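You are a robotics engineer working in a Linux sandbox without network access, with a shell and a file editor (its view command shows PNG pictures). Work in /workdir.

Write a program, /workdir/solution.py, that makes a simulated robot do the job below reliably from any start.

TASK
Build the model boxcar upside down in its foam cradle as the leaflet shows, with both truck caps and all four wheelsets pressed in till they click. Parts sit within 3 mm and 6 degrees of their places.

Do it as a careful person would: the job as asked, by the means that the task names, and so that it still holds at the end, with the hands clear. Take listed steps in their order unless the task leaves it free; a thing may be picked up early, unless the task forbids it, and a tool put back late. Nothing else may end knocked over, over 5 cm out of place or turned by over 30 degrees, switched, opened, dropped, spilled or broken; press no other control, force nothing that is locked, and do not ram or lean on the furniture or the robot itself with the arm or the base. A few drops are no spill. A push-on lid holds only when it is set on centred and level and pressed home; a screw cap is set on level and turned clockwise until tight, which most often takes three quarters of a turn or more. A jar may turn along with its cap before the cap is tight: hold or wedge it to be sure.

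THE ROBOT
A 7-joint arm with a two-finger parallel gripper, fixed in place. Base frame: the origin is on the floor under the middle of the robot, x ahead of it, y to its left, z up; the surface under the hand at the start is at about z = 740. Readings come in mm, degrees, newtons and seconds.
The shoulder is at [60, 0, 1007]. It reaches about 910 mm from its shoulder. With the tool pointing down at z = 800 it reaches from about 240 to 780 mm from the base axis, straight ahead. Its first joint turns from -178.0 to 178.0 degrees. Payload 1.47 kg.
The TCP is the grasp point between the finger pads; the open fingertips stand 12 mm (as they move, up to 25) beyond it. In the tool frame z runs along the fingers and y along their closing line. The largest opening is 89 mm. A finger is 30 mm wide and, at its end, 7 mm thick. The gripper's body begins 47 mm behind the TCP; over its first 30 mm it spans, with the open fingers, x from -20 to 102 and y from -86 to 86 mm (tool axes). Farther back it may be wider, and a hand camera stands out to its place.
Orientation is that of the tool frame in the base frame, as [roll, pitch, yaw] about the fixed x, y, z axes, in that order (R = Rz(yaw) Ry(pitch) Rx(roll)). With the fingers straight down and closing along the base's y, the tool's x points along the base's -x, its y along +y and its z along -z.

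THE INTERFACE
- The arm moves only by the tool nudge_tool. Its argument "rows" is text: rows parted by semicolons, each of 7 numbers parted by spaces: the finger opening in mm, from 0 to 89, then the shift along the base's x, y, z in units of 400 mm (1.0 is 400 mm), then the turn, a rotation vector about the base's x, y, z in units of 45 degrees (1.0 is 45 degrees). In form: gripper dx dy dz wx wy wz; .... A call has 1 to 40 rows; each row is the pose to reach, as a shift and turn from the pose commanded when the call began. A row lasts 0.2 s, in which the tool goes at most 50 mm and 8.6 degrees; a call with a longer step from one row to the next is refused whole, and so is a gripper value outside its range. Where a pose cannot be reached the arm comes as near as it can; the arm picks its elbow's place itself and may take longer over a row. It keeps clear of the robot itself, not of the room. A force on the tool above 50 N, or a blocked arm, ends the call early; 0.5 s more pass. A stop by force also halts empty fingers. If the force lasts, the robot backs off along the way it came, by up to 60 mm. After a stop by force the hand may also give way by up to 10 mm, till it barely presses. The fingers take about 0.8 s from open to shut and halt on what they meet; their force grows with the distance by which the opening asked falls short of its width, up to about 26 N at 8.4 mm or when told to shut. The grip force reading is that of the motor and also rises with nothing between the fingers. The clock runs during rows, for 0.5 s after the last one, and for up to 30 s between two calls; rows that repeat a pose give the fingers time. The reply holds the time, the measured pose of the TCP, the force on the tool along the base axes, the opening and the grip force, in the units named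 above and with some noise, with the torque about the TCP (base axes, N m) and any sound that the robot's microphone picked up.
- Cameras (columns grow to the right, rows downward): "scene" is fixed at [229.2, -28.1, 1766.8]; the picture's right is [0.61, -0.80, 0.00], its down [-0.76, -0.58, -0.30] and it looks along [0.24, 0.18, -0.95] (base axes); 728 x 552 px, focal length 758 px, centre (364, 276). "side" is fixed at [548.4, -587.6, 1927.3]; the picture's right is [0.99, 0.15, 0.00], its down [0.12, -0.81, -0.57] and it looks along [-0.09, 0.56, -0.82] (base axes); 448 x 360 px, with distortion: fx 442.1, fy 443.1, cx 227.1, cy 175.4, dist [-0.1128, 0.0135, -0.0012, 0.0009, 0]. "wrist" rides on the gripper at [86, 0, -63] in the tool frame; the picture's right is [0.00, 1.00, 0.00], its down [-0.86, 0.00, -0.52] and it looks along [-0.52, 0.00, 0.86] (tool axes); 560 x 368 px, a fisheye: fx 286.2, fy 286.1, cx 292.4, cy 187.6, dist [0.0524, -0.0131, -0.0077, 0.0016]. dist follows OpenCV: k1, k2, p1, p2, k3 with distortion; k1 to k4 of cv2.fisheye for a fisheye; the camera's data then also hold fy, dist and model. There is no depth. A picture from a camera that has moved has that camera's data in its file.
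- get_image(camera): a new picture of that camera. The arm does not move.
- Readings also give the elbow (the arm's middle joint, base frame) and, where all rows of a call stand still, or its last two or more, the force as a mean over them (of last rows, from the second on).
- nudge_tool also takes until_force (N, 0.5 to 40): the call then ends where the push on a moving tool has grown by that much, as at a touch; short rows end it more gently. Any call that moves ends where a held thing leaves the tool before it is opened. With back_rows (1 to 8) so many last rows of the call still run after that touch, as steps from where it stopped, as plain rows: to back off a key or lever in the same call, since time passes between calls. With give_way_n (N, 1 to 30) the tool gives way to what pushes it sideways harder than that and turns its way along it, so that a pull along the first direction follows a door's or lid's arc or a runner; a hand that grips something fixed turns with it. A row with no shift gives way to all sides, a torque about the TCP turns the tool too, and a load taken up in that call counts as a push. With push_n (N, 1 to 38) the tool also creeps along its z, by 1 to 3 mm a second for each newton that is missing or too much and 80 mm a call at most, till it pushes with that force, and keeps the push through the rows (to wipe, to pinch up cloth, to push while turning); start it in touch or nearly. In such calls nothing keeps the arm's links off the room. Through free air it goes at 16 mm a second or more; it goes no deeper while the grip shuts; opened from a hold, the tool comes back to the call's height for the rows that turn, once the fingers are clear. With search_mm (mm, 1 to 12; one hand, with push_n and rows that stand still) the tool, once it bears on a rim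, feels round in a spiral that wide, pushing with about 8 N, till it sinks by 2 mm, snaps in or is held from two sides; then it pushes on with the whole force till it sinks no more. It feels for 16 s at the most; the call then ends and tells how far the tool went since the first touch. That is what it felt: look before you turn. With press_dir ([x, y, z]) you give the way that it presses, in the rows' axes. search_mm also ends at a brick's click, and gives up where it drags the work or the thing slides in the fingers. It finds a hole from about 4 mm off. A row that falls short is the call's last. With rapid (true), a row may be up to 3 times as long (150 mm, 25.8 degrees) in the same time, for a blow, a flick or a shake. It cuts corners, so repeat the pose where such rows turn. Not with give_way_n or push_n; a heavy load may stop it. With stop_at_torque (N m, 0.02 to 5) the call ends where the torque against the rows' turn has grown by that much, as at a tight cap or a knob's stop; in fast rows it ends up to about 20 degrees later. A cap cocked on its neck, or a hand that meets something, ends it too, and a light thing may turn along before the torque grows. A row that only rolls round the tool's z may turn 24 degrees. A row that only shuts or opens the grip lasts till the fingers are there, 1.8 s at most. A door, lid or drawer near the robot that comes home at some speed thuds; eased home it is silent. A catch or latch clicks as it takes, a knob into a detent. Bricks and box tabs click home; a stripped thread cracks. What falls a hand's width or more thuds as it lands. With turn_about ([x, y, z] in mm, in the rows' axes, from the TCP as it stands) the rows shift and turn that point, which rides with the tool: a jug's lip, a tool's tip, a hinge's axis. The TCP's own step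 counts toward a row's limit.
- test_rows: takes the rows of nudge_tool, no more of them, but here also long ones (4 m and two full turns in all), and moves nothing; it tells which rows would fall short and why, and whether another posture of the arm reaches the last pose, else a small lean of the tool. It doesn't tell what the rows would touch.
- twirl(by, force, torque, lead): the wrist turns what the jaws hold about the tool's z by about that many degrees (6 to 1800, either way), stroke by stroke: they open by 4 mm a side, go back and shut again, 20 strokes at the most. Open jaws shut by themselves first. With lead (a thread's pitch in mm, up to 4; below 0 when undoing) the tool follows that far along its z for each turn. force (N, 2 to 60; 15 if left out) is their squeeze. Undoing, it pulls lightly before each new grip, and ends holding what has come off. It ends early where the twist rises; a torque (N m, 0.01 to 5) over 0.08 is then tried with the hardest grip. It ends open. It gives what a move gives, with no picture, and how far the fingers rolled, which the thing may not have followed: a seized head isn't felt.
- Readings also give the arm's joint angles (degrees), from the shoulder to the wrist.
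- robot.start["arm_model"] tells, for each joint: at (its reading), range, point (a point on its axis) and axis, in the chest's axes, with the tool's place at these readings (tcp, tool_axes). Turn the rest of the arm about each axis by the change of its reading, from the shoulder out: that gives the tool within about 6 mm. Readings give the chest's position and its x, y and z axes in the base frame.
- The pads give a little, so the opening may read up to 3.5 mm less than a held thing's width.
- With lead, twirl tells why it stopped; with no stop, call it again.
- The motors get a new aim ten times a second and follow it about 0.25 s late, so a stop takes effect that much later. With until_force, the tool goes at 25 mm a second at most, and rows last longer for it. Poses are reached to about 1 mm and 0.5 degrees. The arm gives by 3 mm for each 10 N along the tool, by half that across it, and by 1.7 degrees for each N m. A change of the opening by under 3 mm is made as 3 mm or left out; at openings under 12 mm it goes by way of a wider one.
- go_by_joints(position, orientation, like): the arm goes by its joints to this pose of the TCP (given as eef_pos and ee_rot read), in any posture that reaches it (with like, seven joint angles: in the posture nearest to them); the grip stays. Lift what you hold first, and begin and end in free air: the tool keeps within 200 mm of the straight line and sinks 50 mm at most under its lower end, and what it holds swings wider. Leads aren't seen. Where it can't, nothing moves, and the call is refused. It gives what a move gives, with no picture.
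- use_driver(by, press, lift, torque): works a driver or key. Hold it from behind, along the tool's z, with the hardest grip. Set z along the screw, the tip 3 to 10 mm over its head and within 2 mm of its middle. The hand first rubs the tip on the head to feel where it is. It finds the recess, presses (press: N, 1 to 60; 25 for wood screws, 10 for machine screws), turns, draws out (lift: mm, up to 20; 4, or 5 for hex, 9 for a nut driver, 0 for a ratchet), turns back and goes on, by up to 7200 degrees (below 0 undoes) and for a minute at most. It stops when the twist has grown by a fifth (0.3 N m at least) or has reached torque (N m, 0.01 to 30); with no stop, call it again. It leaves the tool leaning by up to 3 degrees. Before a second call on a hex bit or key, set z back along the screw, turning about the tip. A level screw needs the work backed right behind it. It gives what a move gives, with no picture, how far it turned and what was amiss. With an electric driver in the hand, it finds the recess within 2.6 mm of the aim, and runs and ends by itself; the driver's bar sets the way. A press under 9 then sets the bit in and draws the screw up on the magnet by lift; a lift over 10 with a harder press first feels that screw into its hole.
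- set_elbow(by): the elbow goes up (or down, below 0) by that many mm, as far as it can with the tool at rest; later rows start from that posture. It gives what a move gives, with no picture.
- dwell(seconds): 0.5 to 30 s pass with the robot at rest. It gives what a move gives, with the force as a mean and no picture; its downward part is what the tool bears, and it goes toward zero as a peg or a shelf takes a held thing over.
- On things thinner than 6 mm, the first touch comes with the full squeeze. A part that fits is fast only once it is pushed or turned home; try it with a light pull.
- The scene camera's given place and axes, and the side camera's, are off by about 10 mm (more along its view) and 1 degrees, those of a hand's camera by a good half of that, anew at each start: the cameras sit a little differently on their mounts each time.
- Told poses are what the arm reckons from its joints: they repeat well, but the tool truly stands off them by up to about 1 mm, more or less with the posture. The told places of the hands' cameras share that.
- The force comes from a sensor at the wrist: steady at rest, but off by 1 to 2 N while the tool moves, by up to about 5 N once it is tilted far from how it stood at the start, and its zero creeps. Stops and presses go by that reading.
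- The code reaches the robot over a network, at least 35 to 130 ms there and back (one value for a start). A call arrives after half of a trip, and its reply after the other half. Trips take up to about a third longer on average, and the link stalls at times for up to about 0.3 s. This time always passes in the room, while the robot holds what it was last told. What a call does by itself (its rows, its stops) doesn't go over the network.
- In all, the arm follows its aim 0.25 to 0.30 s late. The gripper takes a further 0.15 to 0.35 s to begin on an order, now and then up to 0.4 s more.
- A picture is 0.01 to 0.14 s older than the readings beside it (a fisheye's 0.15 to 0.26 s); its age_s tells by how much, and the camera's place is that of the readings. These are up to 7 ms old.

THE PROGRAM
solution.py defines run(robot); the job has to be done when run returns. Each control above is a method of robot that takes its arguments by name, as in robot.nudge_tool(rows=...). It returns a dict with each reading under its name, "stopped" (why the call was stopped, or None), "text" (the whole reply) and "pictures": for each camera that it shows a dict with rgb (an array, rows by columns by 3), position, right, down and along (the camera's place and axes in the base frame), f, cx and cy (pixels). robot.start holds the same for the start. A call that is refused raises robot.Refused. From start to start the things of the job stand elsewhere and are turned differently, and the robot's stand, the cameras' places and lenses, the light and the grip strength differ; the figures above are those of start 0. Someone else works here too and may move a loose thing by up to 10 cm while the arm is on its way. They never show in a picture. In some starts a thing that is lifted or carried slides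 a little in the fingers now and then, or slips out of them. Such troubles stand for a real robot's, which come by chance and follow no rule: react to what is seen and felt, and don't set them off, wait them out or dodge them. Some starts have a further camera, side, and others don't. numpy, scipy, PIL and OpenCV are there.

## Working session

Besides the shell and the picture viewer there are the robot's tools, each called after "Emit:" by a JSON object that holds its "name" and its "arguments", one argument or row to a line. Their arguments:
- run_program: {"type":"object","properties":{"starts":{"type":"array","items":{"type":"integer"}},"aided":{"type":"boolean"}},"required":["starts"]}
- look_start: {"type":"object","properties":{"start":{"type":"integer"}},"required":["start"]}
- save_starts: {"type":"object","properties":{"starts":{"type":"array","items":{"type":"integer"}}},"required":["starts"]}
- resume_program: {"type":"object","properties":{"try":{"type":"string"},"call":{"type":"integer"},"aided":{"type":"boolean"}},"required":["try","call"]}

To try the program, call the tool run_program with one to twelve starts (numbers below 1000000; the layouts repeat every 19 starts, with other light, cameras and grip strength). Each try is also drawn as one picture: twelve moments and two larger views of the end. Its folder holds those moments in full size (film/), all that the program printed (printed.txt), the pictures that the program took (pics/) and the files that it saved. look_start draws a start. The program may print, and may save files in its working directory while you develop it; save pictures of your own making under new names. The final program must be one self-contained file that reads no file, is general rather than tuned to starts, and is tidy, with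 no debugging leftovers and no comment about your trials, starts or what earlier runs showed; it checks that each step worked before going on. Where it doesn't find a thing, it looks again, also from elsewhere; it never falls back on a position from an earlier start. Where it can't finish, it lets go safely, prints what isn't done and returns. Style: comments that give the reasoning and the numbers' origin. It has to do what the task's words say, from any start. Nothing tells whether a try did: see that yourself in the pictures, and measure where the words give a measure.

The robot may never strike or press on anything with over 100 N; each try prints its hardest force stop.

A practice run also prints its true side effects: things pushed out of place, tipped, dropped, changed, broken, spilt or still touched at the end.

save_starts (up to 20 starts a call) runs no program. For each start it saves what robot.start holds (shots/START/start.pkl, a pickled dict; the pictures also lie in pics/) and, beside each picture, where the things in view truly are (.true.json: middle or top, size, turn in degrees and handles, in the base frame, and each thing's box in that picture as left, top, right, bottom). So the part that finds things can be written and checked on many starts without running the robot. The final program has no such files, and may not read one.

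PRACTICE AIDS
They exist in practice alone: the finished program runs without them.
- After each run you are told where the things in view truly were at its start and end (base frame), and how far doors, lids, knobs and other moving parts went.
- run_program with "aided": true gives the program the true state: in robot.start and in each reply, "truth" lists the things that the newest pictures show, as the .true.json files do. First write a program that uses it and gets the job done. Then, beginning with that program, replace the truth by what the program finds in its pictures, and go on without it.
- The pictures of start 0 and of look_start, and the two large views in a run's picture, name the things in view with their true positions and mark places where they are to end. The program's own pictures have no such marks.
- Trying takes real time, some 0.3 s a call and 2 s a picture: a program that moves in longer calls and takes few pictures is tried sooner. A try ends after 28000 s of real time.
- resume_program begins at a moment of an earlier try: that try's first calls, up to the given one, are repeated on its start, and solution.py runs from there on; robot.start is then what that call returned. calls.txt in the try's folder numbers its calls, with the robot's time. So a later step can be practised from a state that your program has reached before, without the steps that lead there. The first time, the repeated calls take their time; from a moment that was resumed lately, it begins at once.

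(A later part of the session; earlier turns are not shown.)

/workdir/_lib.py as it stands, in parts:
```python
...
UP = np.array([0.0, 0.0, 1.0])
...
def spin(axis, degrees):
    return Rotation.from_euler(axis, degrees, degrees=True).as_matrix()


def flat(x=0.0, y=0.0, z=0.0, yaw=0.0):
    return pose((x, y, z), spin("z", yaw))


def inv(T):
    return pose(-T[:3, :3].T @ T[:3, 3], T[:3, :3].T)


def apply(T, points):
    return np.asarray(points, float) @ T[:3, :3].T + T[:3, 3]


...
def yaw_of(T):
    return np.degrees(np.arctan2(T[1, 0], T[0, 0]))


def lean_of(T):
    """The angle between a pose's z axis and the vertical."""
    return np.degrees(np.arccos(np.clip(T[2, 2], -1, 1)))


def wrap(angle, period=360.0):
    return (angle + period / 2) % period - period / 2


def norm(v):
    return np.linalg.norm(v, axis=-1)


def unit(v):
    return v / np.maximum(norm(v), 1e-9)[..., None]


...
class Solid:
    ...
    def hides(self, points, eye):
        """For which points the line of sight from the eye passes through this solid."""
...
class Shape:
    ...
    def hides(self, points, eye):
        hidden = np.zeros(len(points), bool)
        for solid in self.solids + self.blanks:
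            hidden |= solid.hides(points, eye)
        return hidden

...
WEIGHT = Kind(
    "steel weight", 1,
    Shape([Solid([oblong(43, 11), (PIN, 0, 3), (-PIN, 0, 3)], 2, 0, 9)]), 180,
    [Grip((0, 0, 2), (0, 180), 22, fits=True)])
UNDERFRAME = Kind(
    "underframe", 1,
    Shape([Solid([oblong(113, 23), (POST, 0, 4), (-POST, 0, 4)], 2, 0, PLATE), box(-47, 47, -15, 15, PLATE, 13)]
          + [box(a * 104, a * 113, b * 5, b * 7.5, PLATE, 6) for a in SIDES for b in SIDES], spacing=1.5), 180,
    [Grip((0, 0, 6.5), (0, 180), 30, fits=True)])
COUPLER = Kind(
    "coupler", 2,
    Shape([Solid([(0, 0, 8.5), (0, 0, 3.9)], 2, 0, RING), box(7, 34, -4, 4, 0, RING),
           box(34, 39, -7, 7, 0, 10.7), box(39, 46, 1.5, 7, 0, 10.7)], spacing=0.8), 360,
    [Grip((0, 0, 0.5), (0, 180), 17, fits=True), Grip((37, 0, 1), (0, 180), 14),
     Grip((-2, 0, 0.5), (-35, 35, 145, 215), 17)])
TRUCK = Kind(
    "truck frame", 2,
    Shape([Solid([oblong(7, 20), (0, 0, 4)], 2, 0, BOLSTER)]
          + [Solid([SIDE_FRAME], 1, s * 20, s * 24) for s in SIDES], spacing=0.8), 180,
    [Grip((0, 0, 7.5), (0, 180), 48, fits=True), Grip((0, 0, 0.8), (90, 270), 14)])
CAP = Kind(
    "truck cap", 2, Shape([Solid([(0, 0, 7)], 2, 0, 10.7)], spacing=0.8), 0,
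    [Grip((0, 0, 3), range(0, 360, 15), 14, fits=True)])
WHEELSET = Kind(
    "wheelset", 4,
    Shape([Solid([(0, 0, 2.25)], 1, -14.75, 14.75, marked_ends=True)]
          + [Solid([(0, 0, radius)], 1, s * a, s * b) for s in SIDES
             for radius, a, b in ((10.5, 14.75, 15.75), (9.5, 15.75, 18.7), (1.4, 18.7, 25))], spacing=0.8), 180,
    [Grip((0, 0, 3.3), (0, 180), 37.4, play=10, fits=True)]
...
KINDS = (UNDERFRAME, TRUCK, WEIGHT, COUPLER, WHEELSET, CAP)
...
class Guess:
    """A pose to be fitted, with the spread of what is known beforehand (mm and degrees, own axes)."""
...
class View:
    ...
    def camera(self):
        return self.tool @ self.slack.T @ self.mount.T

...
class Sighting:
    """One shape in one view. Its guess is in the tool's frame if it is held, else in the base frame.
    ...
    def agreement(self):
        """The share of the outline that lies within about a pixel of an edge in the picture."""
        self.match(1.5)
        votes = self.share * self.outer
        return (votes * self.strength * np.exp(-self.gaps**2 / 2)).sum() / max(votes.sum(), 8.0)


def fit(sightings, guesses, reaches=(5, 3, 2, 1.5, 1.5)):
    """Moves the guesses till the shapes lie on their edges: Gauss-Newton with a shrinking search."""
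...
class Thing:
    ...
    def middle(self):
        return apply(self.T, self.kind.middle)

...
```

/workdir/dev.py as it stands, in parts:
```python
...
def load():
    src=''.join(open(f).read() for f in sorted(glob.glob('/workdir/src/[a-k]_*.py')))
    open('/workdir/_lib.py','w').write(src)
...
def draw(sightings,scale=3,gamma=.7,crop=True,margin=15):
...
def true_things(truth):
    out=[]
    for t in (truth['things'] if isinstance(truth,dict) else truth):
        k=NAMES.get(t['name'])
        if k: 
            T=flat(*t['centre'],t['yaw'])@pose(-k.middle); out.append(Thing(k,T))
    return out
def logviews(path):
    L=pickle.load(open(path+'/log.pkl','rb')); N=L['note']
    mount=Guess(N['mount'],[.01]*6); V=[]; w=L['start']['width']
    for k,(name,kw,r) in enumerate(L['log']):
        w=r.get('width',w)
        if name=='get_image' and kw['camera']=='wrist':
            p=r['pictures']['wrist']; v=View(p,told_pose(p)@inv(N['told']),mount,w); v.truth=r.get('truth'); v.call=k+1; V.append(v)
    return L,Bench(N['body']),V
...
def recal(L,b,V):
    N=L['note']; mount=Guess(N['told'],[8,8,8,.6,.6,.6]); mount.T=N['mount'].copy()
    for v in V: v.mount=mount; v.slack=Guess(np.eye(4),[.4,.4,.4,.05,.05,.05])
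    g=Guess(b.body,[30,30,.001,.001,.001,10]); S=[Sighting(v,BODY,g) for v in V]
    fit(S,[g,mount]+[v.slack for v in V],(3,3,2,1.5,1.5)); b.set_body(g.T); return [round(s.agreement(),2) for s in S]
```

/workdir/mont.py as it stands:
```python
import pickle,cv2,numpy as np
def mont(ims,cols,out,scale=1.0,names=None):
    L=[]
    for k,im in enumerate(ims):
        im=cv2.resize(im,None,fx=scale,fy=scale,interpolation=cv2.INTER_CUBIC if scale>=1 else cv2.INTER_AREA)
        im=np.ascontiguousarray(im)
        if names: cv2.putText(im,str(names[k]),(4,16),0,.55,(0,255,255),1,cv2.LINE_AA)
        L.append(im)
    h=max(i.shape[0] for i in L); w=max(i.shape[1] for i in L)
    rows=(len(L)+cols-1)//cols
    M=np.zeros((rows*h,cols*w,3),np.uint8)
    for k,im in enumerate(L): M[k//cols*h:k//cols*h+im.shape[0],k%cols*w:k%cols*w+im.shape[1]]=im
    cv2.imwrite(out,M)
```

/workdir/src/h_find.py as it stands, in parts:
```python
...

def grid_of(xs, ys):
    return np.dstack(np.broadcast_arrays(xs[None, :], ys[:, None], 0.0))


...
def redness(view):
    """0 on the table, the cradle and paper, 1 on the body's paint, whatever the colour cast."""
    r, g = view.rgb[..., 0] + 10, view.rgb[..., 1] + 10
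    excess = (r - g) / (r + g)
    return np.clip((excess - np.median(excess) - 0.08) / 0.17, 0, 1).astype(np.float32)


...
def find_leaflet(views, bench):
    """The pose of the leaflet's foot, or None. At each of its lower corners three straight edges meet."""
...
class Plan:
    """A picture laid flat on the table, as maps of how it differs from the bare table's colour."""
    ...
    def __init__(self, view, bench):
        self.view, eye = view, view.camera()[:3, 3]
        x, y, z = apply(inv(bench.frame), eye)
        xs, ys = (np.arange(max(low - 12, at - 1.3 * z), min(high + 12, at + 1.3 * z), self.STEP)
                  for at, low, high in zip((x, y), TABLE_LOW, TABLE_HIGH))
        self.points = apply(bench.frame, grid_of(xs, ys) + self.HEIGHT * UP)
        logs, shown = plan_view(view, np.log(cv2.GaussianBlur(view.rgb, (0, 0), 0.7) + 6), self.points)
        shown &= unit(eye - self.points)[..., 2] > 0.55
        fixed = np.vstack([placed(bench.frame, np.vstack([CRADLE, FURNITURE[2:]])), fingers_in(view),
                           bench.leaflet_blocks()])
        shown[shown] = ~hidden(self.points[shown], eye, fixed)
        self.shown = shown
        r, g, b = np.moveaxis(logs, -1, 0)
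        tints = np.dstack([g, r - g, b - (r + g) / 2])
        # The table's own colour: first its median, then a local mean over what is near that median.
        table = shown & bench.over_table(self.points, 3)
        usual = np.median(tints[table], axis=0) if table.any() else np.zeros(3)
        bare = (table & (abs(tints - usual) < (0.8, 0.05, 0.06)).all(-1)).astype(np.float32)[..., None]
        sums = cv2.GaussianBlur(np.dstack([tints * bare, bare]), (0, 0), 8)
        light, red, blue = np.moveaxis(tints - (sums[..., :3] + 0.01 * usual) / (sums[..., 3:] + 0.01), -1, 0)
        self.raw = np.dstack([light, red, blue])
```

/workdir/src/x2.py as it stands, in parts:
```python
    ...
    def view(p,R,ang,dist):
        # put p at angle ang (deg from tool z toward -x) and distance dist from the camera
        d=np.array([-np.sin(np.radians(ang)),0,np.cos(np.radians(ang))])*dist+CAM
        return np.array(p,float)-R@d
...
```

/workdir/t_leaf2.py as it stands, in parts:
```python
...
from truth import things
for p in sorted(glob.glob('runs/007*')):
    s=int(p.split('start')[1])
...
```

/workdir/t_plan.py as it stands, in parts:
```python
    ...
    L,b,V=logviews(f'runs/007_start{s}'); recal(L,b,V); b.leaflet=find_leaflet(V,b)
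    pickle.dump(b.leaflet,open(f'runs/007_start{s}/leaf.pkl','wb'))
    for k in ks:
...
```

View /workdir/v/a.png

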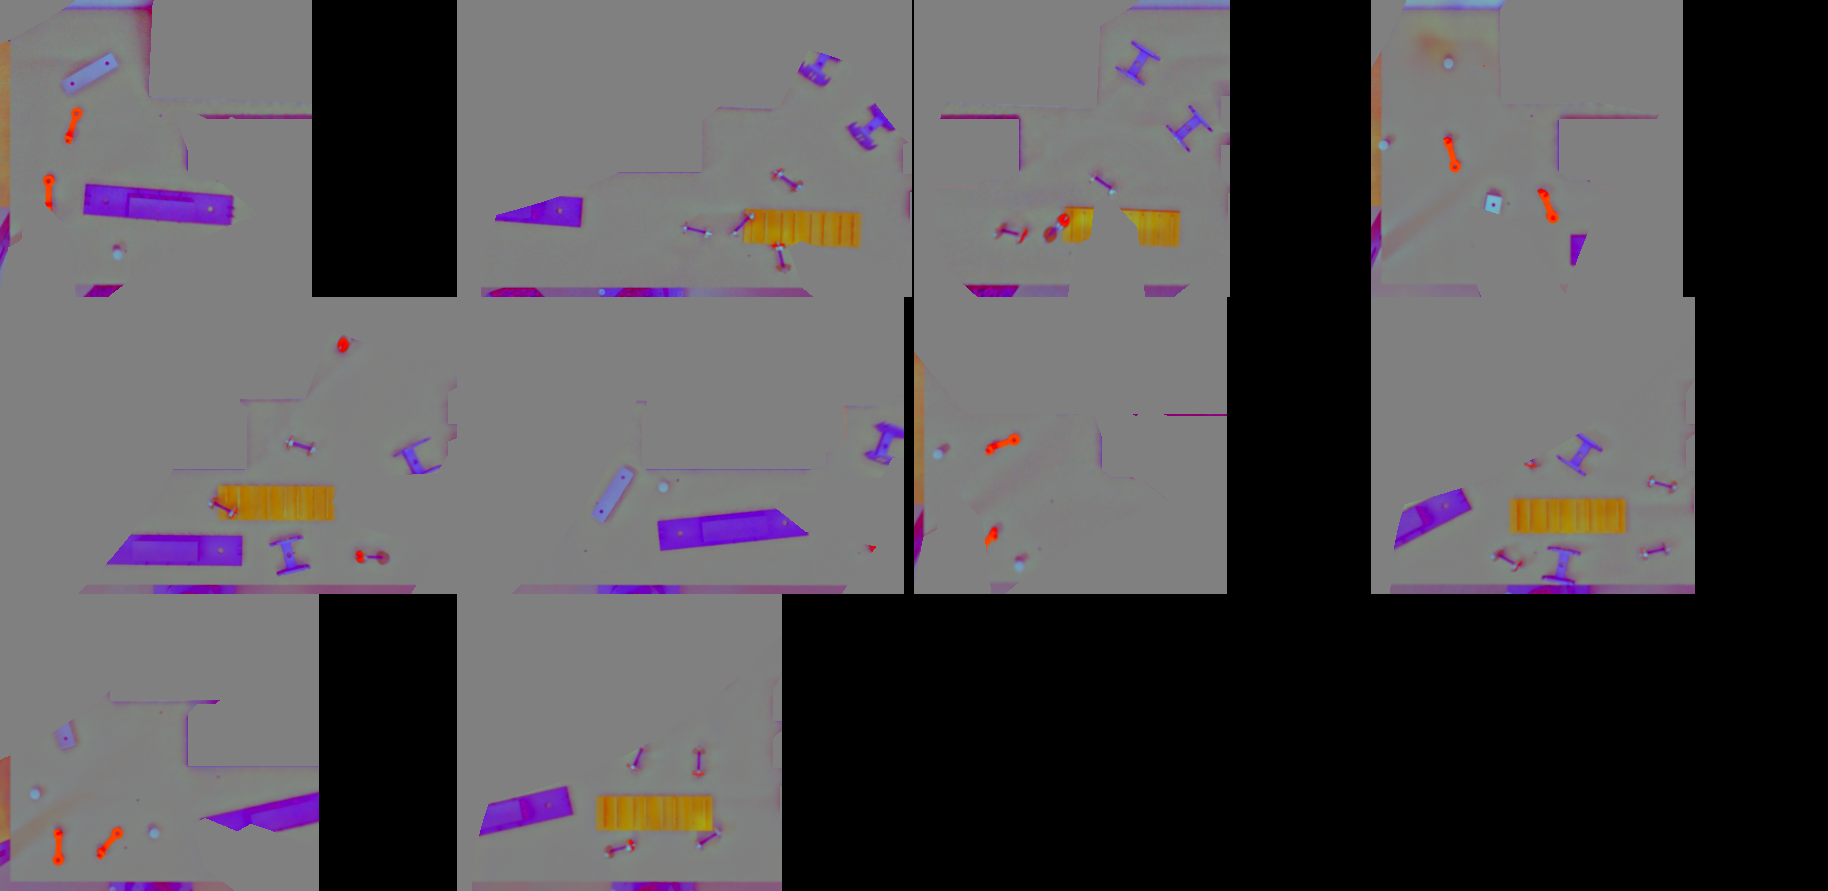

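```bash
cd /workdir; python - <<'E'
s=open('/workdir/src/h_find.py').read()
s=s.replace('''        self.raw = np.dstack([light, red, blue])
''','''        grey, dark = ramp(blue, 0.05, 0.12), ramp(-light, 0.2, 0.7)
        self.maps = {UNDERFRAME: grey * dark, TRUCK: grey * ramp(-light, 0.1, 0.4),
                     WEIGHT: grey * ramp(light, -1.0, -0.6), CAP: grey * ramp(light, -0.25, 0.0),
                     COUPLER: ramp(red, 0.22, 0.45), WHEELSET: dark}
        self.raw = np.dstack([light, red, blue])

    def seeds(self, kind):
        """Poses where the kind's outline from above matches its map best, with scores up to 1."""
        values = (self.maps[kind] * self.shown).astype(np.float32)
        yaws = np.arange(0, kind.period or 1, 4 if kind is UNDERFRAME else 10)
        scores = np.array([cv2.filter2D(values, -1, stencil(kind, yaw), borderType=cv2.BORDER_CONSTANT)
                           for yaw in yaws])
        best = scores.max(0)
        peaks = np.argwhere((best > 0.25) & (best == cv2.dilate(best, np.ones((11, 11)))))
        for i, j in sorted(peaks, key=lambda peak: -best[tuple(peak)])[:kind.count + 3]:
            place = self.points[i, j] - self.HEIGHT * UP
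            yaw = self.yaw + yaws[scores[:, i, j].argmax()]
            yield flat(*place, yaw) @ flat(-kind.middle[0], 0, -kind.low[2]), best[i, j]


@functools.lru_cache(None)
def stencil(kind, yaw):
    """Weights that add up what lies within a part's outline from above and take off its rim."""
    reach = int(norm((kind.high - kind.middle)[:2]) / Plan.STEP) + 5
    points = grid_of(*[np.arange(-reach, reach + 1) * Plan.STEP] * 2) @ spin("z", yaw) + kind.middle - 50 * UP
    # A wheelset's bright wheels may be of any shade, so only its axle counts.
    solids = kind.shape.solids
    inside, whole = (np.any([s.hides(points.reshape(-1, 3), 1e5 * UP) for s in some], axis=0).reshape(points.shape[:2])
                     for some in (solids[:1] if kind is WHEELSET else solids, solids))
    near, far = (cv2.dilate(mask.astype(np.uint8), cv2.getStructuringElement(cv2.MORPH_ELLIPSE, (n, n))) > 0
                 for mask, n in ((whole, 3), (inside, 9)))
    rim = far & ~near
    return (inside / inside.sum() - rim / rim.sum()).astype(np.float32)


def settle(view, kind, T, screens=()):
    """Fits a part that lies on the table, from about this pose: (pose, agreement of its outline)."""
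    # A wheelset may lie with one wheel up on its wooden holder.
    guess = Guess(T, [4, 4, 1.5, 5, 0.01, 10] if kind is WHEELSET else [4, 4, 0.3, 0.01, 0.01, 10])
    sighting = Sighting(view, kind.shape, guess, screens=screens)
    scale = view.focal[0] / norm(view.camera()[:3, 3] - T[:3, 3])
    fit([sighting], [guess], [max(1.5, mm * scale) for mm in (4, 3, 2, 1.2, 0.8)])
    return guess.T, sighting.agreement()
''')
s=s.replace("        self.view, eye = view, view.camera()[:3, 3]\n","        self.view, self.yaw, eye = view, yaw_of(bench.frame), view.camera()[:3, 3]\n")
s=s.replace("def grid_of(","""def ramp(values, low, high):
    return np.clip((values - low) / (high - low), 0, 1)


def grid_of(""")
s=s.replace("np.clip((excess - np.median(excess) - 0.08) / 0.17, 0, 1)","ramp(excess - np.median(excess), 0.08, 0.25)")
open('/workdir/src/h_find.py','w').write(s)
E
cat > t_det.py <<'E'
from dev import *
import time,os
R={k.name:[] for k in KINDS}
for p in sorted(glob.glob('runs/007*')):
    s=int(p.split('start')[1])
    if s==27: continue
    L,b,V=logviews(p); recal(L,b,V)
    if not os.path.exists(p+'/leaf.pkl'): pickle.dump(find_leaflet(V,b),open(p+'/leaf.pkl','wb'))
    b.leaflet=pickle.load(open(p+'/leaf.pkl','rb'))
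    tr=true_things(V[0].truth); best={t:0 for t in tr}; t0=time.time()
    for vi,v in enumerate(V):
        if vi in (1,2): continue
        P=Plan(v,b)
        for k in KINDS:
            for T,sc in P.seeds(k):
                T,a=settle(v,k,T); m=apply(T,k.middle)
                t=min((t for t in tr if t.kind is k),key=lambda t:norm(t.middle()-m))
                e=norm((t.middle()-m)[:2]); dy=abs(wrap(yaw_of(T)-yaw_of(t.T),k.period)) if k.period else 0
                sl=np.degrees(np.arccos(unit(v.camera()[:3,3]-m)[2]))
                o=min(tr,key=lambda t:norm(t.middle()-m)); 
                R[k.name].append((s,vi,sc,a,e,dy,sl,norm(o.middle()-m),KINDS.index(o.kind),*apply(inv(b.frame),m)[:2]))
                if e<4 and dy<6: best[t]=max(best[t],sc*a)
    print(s,round(time.time()-t0,1),len(tr),' '.join('%s %.2f'%(t.kind.name[:7],x) for t,x in best.items()))
pickle.dump(R,open('det.pkl','wb'))
for k,r in R.items():
    r=np.array(r); ok=(r[:,4]<4)&(r[:,5]<6); g=r[ok&(r[:,6]<35)]
    print(k,'good',len(g),'sc',np.percentile(g[:,2],[0,10,50]),'ag',np.percentile(g[:,3],[0,10,50]),'err',np.percentile(g[:,4],[50,90,100]),np.percentile(g[:,5],[50,90,100]))
    bad=r[~ok]; print(bad[np.argsort(-bad[:,2]*bad[:,3])][:5])
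E
python t_det.py
```

```text
20 15.2 12 steel w 0.00 underfr 0.68 coupler 0.31 truck f 0.65 coupler 0.37 truck f 0.59 truck c 0.68 wheelse 0.53 wheelse 0.55 truck c 0.49 wheelse 0.55 wheelse 0.64
21 13.0 12 steel w 0.70 underfr 0.79 coupler 0.37 truck f 0.77 coupler 0.40 truck f 0.77 truck c 0.69 wheelse 0.55 wheelse 0.62 truck c 0.74 wheelse 0.55 wheelse 0.60
22 13.3 12 steel w 0.67 underfr 0.72 coupler 0.33 truck f 0.69 coupler 0.33 truck f 0.77 truck c 0.00 wheelse 0.47 wheelse 0.57 truck c 0.51 wheelse 0.62 wheelse 0.58
24 13.7 12 steel w 0.49 underfr 0.74 coupler 0.36 truck f 0.72 coupler 0.41 truck f 0.75 truck c 0.72 wheelse 0.43 wheelse 0.58 truck c 0.43 wheelse 0.70 wheelse 0.62
28 12.4 12 steel w 0.91 underfr 0.77 coupler 0.46 truck f 0.70 coupler 0.44 truck f 0.77 truck c 0.41 wheelse 0.63 wheelse 0.62 truck c 0.59 wheelse 0.51 wheelse 0.66
31 13.5 12 steel w 0.69 underfr 0.81 coupler 0.40 truck f 0.80 coupler 0.42 truck f 0.79 truck c 0.46 wheelse 0.79 wheelse 0.64 truck c 0.73 wheelse 0.64 wheelse 0.58
32 13.0 12 steel w 0.80 underfr 0.77 coupler 0.40 truck f 0.76 coupler 0.39 truck f 0.77 truck c 0.42 wheelse 0.59 wheelse 0.60 truck c 0.00 wheelse 0.72 wheelse 0.66
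34 13.1 12 steel w 0.59 underfr 0.74 coupler 0.38 truck f 0.71 coupler 0.37 truck f 0.69 truck c 0.55 wheelse 0.65 wheelse 0.45 truck c 0.55 wheelse 0.62 wheelse 0.55
35 13.0 12 steel w 0.74 underfr 0.74 coupler 0.41 truck f 0.77 coupler 0.45 truck f 0.66 truck c 0.56 wheelse 0.54 wheelse 0.42 truck c 0.43 wheelse 0.72 wheelse 0.68
underframe good 27 sc [0.54 0.72 0.85] ag [0.79 0.81 0.87] err [0.88 1.76 2.18] [0.28 0.43 0.52]
[[  35.      6.      0.67    0.68   16.29    0.11   18.28   16.29    0.     22.98 -126.42]
 [  35.      6.      0.67    0.59   40.62    0.09   13.41   40.62    0.     47.17 -123.85]
 [  31.      0.      0.65    0.6    36.47    0.37   18.58   36.47    0.    -78.39  -85.88]
 [  35.      0.      0.65    0.59   35.34    0.05   23.63   35.34    0.     41.98 -125.07]
 [  31.      6.      0.69    0.56   35.57    0.41   24.7    35.57    0.     -6.4   -87.82]]
truck frame good 31 sc [0.43 0.73 0.81] ag [0.71 0.77 0.87] err [0.71 1.3  2.16] [0.17 0.45 0.64]
[[  28.      8.      0.6     0.5     7.79    0.48   47.53    7.8     1.    192.31 -176.17]
 [  35.      6.      0.45    0.58   28.7    88.29   51.56   28.7     1.    317.03  139.5 ]
 [  31.      0.      0.48    0.55  609.95   13.36   54.18  151.06    5.   -398.51  190.49]
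 [  21.      6.      0.56    0.35  395.69   40.45   22.74  105.49    4.     72.65 -221.8 ]
 [  31.      0.      0.45    0.42   27.47   88.32   46.93   27.47    1.    312.58    9.01]]
steel weight good 15 sc [0.44 0.5  0.89] ag [0.43 0.66 0.77] err [0.78 3.2  3.51] [0.51 3.53 5.43]
[[  32.      0.      0.61    0.88    4.12    0.71   39.49    4.12    2.   -237.48  -88.49]
 [  28.      8.      0.43    0.9   244.81   80.21   56.32    7.9     0.      9.12 -169.08]
 [  22.      8.      0.44    0.71  363.84   66.42   55.82   13.      0.     12.89 -162.27]
 [  28.      8.      0.45    0.65  279.53   78.96   54.41   36.89    0.     44.68 -168.68]
 [  35.      8.      0.56    0.45  188.75   59.83   54.94    4.64    0.      7.21 -132.19]]
coupler good 37 sc [0.34 0.37 0.45] ag [0.73 0.78 0.82] err [0.69 1.21 1.67] [0.82 1.78 1.98]
[[  31.      6.      0.51    0.64    4.11    3.     44.82    4.11    3.   -145.1  -181.3 ]
 [  32.      0.      0.36    0.87    4.45    4.49   47.13    4.46    3.   -302.1  -136.05]
 [  32.      5.      0.47    0.61    5.45    4.83   37.68    5.46    3.   -294.47 -136.39]
 [  32.      3.      0.32    0.44    2.35   18.77   39.03    2.37    3.   -296.44 -133.17]]
wheelset good 48 sc [0.6  0.68 0.8 ] ag [0.56 0.63 0.72] err [1.35 2.94 3.71] [0.73 3.44 5.23]
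[[  35.      8.      0.89    0.71    2.72    6.47   44.82    2.73    4.    229.84 -158.42]
 [  32.      6.      0.8     0.78    1.54    6.21   31.09    1.57    4.    221.66   -9.24]
 [  31.      6.      0.78    0.72    7.29    4.09   51.15    7.29    4.    318.89  126.22]
 [  31.      7.      0.85    0.63    7.76    0.57   51.04    7.76    4.     -5.31 -160.7 ]
 [  34.      8.      0.73    0.71    2.53    6.37   41.27    2.53    4.    328.97 -150.19]]
truck cap good 24 sc [0.34 0.44 0.63] ag [0.69 0.7  0.82] err [0.54 1.53 3.14] [0. 0. 0.]
[[  28.      0.      0.54    0.66  187.16    0.     35.29   36.26    2.   -219.79  -80.61]
 [  34.      0.      0.47    0.72   86.66    0.     43.66   37.76    2.   -309.33   -7.62]
 [  32.      3.      0.52    0.66  115.58    0.     29.03   30.43    2.   -238.13  -55.58]
 [  28.      3.      0.55    0.59  179.74    0.     33.44   35.16    2.   -227.99  -80.36]
 [  28.      0.      0.5     0.63  180.51    0.     35.98   36.46    2.   -226.51  -79.16]]
```

```bash
cd /workdir; cat > t_det2.py <<'E'
from dev import *
R=pickle.load(open('det.pkl','rb')); ims=[]; cache={}
def get(s):
    if s not in cache:
        p=f'runs/007_start{s}'; L,b,V=logviews(p); recal(L,b,V); b.leaflet=pickle.load(open(p+'/leaf.pkl','rb')); cache[s]=(b,V)
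    return cache[s]
for k in (WEIGHT,WHEELSET,COUPLER):
    r=np.array(R[k.name]); r=r[(r[:,4]<6)&(r[:,6]<42)]; r=r[np.argsort(-r[:,4])][:6]
    for x in r:
        b,V=get(int(x[0])); v=V[int(x[1])]; P=Plan(v,b)
        for T0,sc in P.seeds(k):
            if abs(sc-x[2])<1e-6:
                T,a=settle(v,k,T0); im=draw([Sighting(v,k.shape,Guess(T,[1]*6))],4,margin=8); f=300/max(im.shape); ims.append(cv2.resize(im,None,fx=f,fy=f))
                t=min((t for t in true_things(v.truth) if t.kind is k),key=lambda t:norm(t.T[:3,3]-T[:3,3]))
                print(k.name,x[:7],T0[:3,3]-t.T[:3,3],T[:3,3]-t.T[:3,3],lean_of(T).round(1),P.raw[norm(P.points-t.middle())<5].mean(0))
mont(ims,6,'v/a.png')
E
python t_det2.py
```

```text
steel weight [32.    0.    0.61  0.88  4.12  0.71 39.49] [-5.5   2.34 -0.16] [-4.11  0.26 -0.16] 0.0 [ 0.69 -0.03  0.11]
steel weight [28.    5.    0.48  0.67  3.51  5.11 28.15] [-1.98  0.51  0.14] [-2.59  2.38  0.13] 0.0 [ 0.41 -0.04  0.12]
steel weight [32.    5.    0.44  0.43  3.25  5.43 29.34] [-2.71 -0.44 -0.16] [-3.24  0.21 -0.15] 0.0 [ 0.17 -0.02  0.09]
steel weight [32.    3.    0.91  0.88  3.14  0.01 34.  ] [-3.77 -3.62 -0.16] [-2.82 -1.37 -0.09] 0.0 [ 0.23 -0.04  0.14]
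steel weight [32.    4.    0.91  0.73  1.72  0.16 10.88] [-1.65 -1.5  -0.16] [-1.69 -0.36 -0.33] 0.0 [ 0.15 -0.03  0.13]
steel weight [35.    3.    0.84  0.84  1.35  0.06 36.32] [ 0.48 -2.34 -0.06] [-1.28 -0.45 -0.13] 0.0 [ 0.28 -0.03  0.13]
wheelset [21.    7.    0.67  0.61  5.57  9.79 26.31] [-7.1  -0.12 -1.66] [-5.55 -0.5  -2.36] 13.2 [nan nan nan]
wheelset [20.    8.    0.73  0.57  5.25  7.07 31.58] [ 1.53 -7.23  0.54] [ 1.82 -4.92 -0.03] 9.8 [-0.58  0.    0.01]
wheelset [21.    6.    0.73  0.69  4.08  4.13 28.84] [-1.18 -7.11 -1.66] [-0.66 -4.03 -2.22] 7.3 [nan nan nan]
wheelset [31.    0.    0.73  0.72  3.71  4.64 30.28] [-4.25 -1.44  0.04] [-3.65  0.69  0.  ] 7.6 [-0.75 -0.02  0.07]
wheelset [28.    0.    0.63  0.74  3.43  0.03 23.25] [ 0.91 -4.05 -1.86] [ 0.4  -3.41 -1.93] 1.6 [nan nan nan]
wheelset [35.    7.    0.81  0.67  3.34  2.8  20.2 ] [-2.82  3.19 -0.06] [-2.22  2.49  0.17] 7.9 [-0.77 -0.02  0.06]
coupler [32.    5.    0.47  0.61  5.45  4.83 37.68] [ 0.63 -5.19 -0.31] [-0.8  -5.85 -0.32] 0.0 [-0.54  0.33 -0.39]
coupler [28.    3.    0.48  0.63  3.37  1.54 40.56] [ 0.16  4.35 -0.01] [ 0.66  3.38 -0.01] 0.0 [-0.52  0.33 -0.38]
coupler [32.    3.    0.32  0.44  2.35 18.77 39.03] [ 9.24 -2.49 -0.31] [ 7.69 -1.24 -0.32] 0.0 [-0.5   0.32 -0.37]
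coupler [32.    4.    0.49  0.81  1.67  0.61  6.76] [-1.5  -0.95 -0.31] [-1.35 -0.57 -0.34] 0.0 [-0.54  0.33 -0.38]
coupler [31.    3.    0.46  0.84  1.63  2.08 39.95] [ 5.07  0.3  -0.11] [ 1.79 -0.35 -0.11] 0.0 [-0.42  0.24 -0.27]
coupler [34.    0.    0.27  0.8   1.58  3.01 41.63] [-0.41 -1.77  0.19] [0.44 0.39 0.19] 0.0 [-0.53  0.27 -0.3 ]/workdir/t_det2.py:15: RuntimeWarning: Mean of empty slice.
  print(k.name,x[:7],T0[:3,3]-t.T[:3,3],T[:3,3]-t.T[:3,3],lean_of(T).round(1),P.raw[norm(P.points-t.middle())<5].mean(0))
numpy/_core/_methods.py:136: RuntimeWarning: invalid value encountered in divide
  ret = um.true_divide(
```

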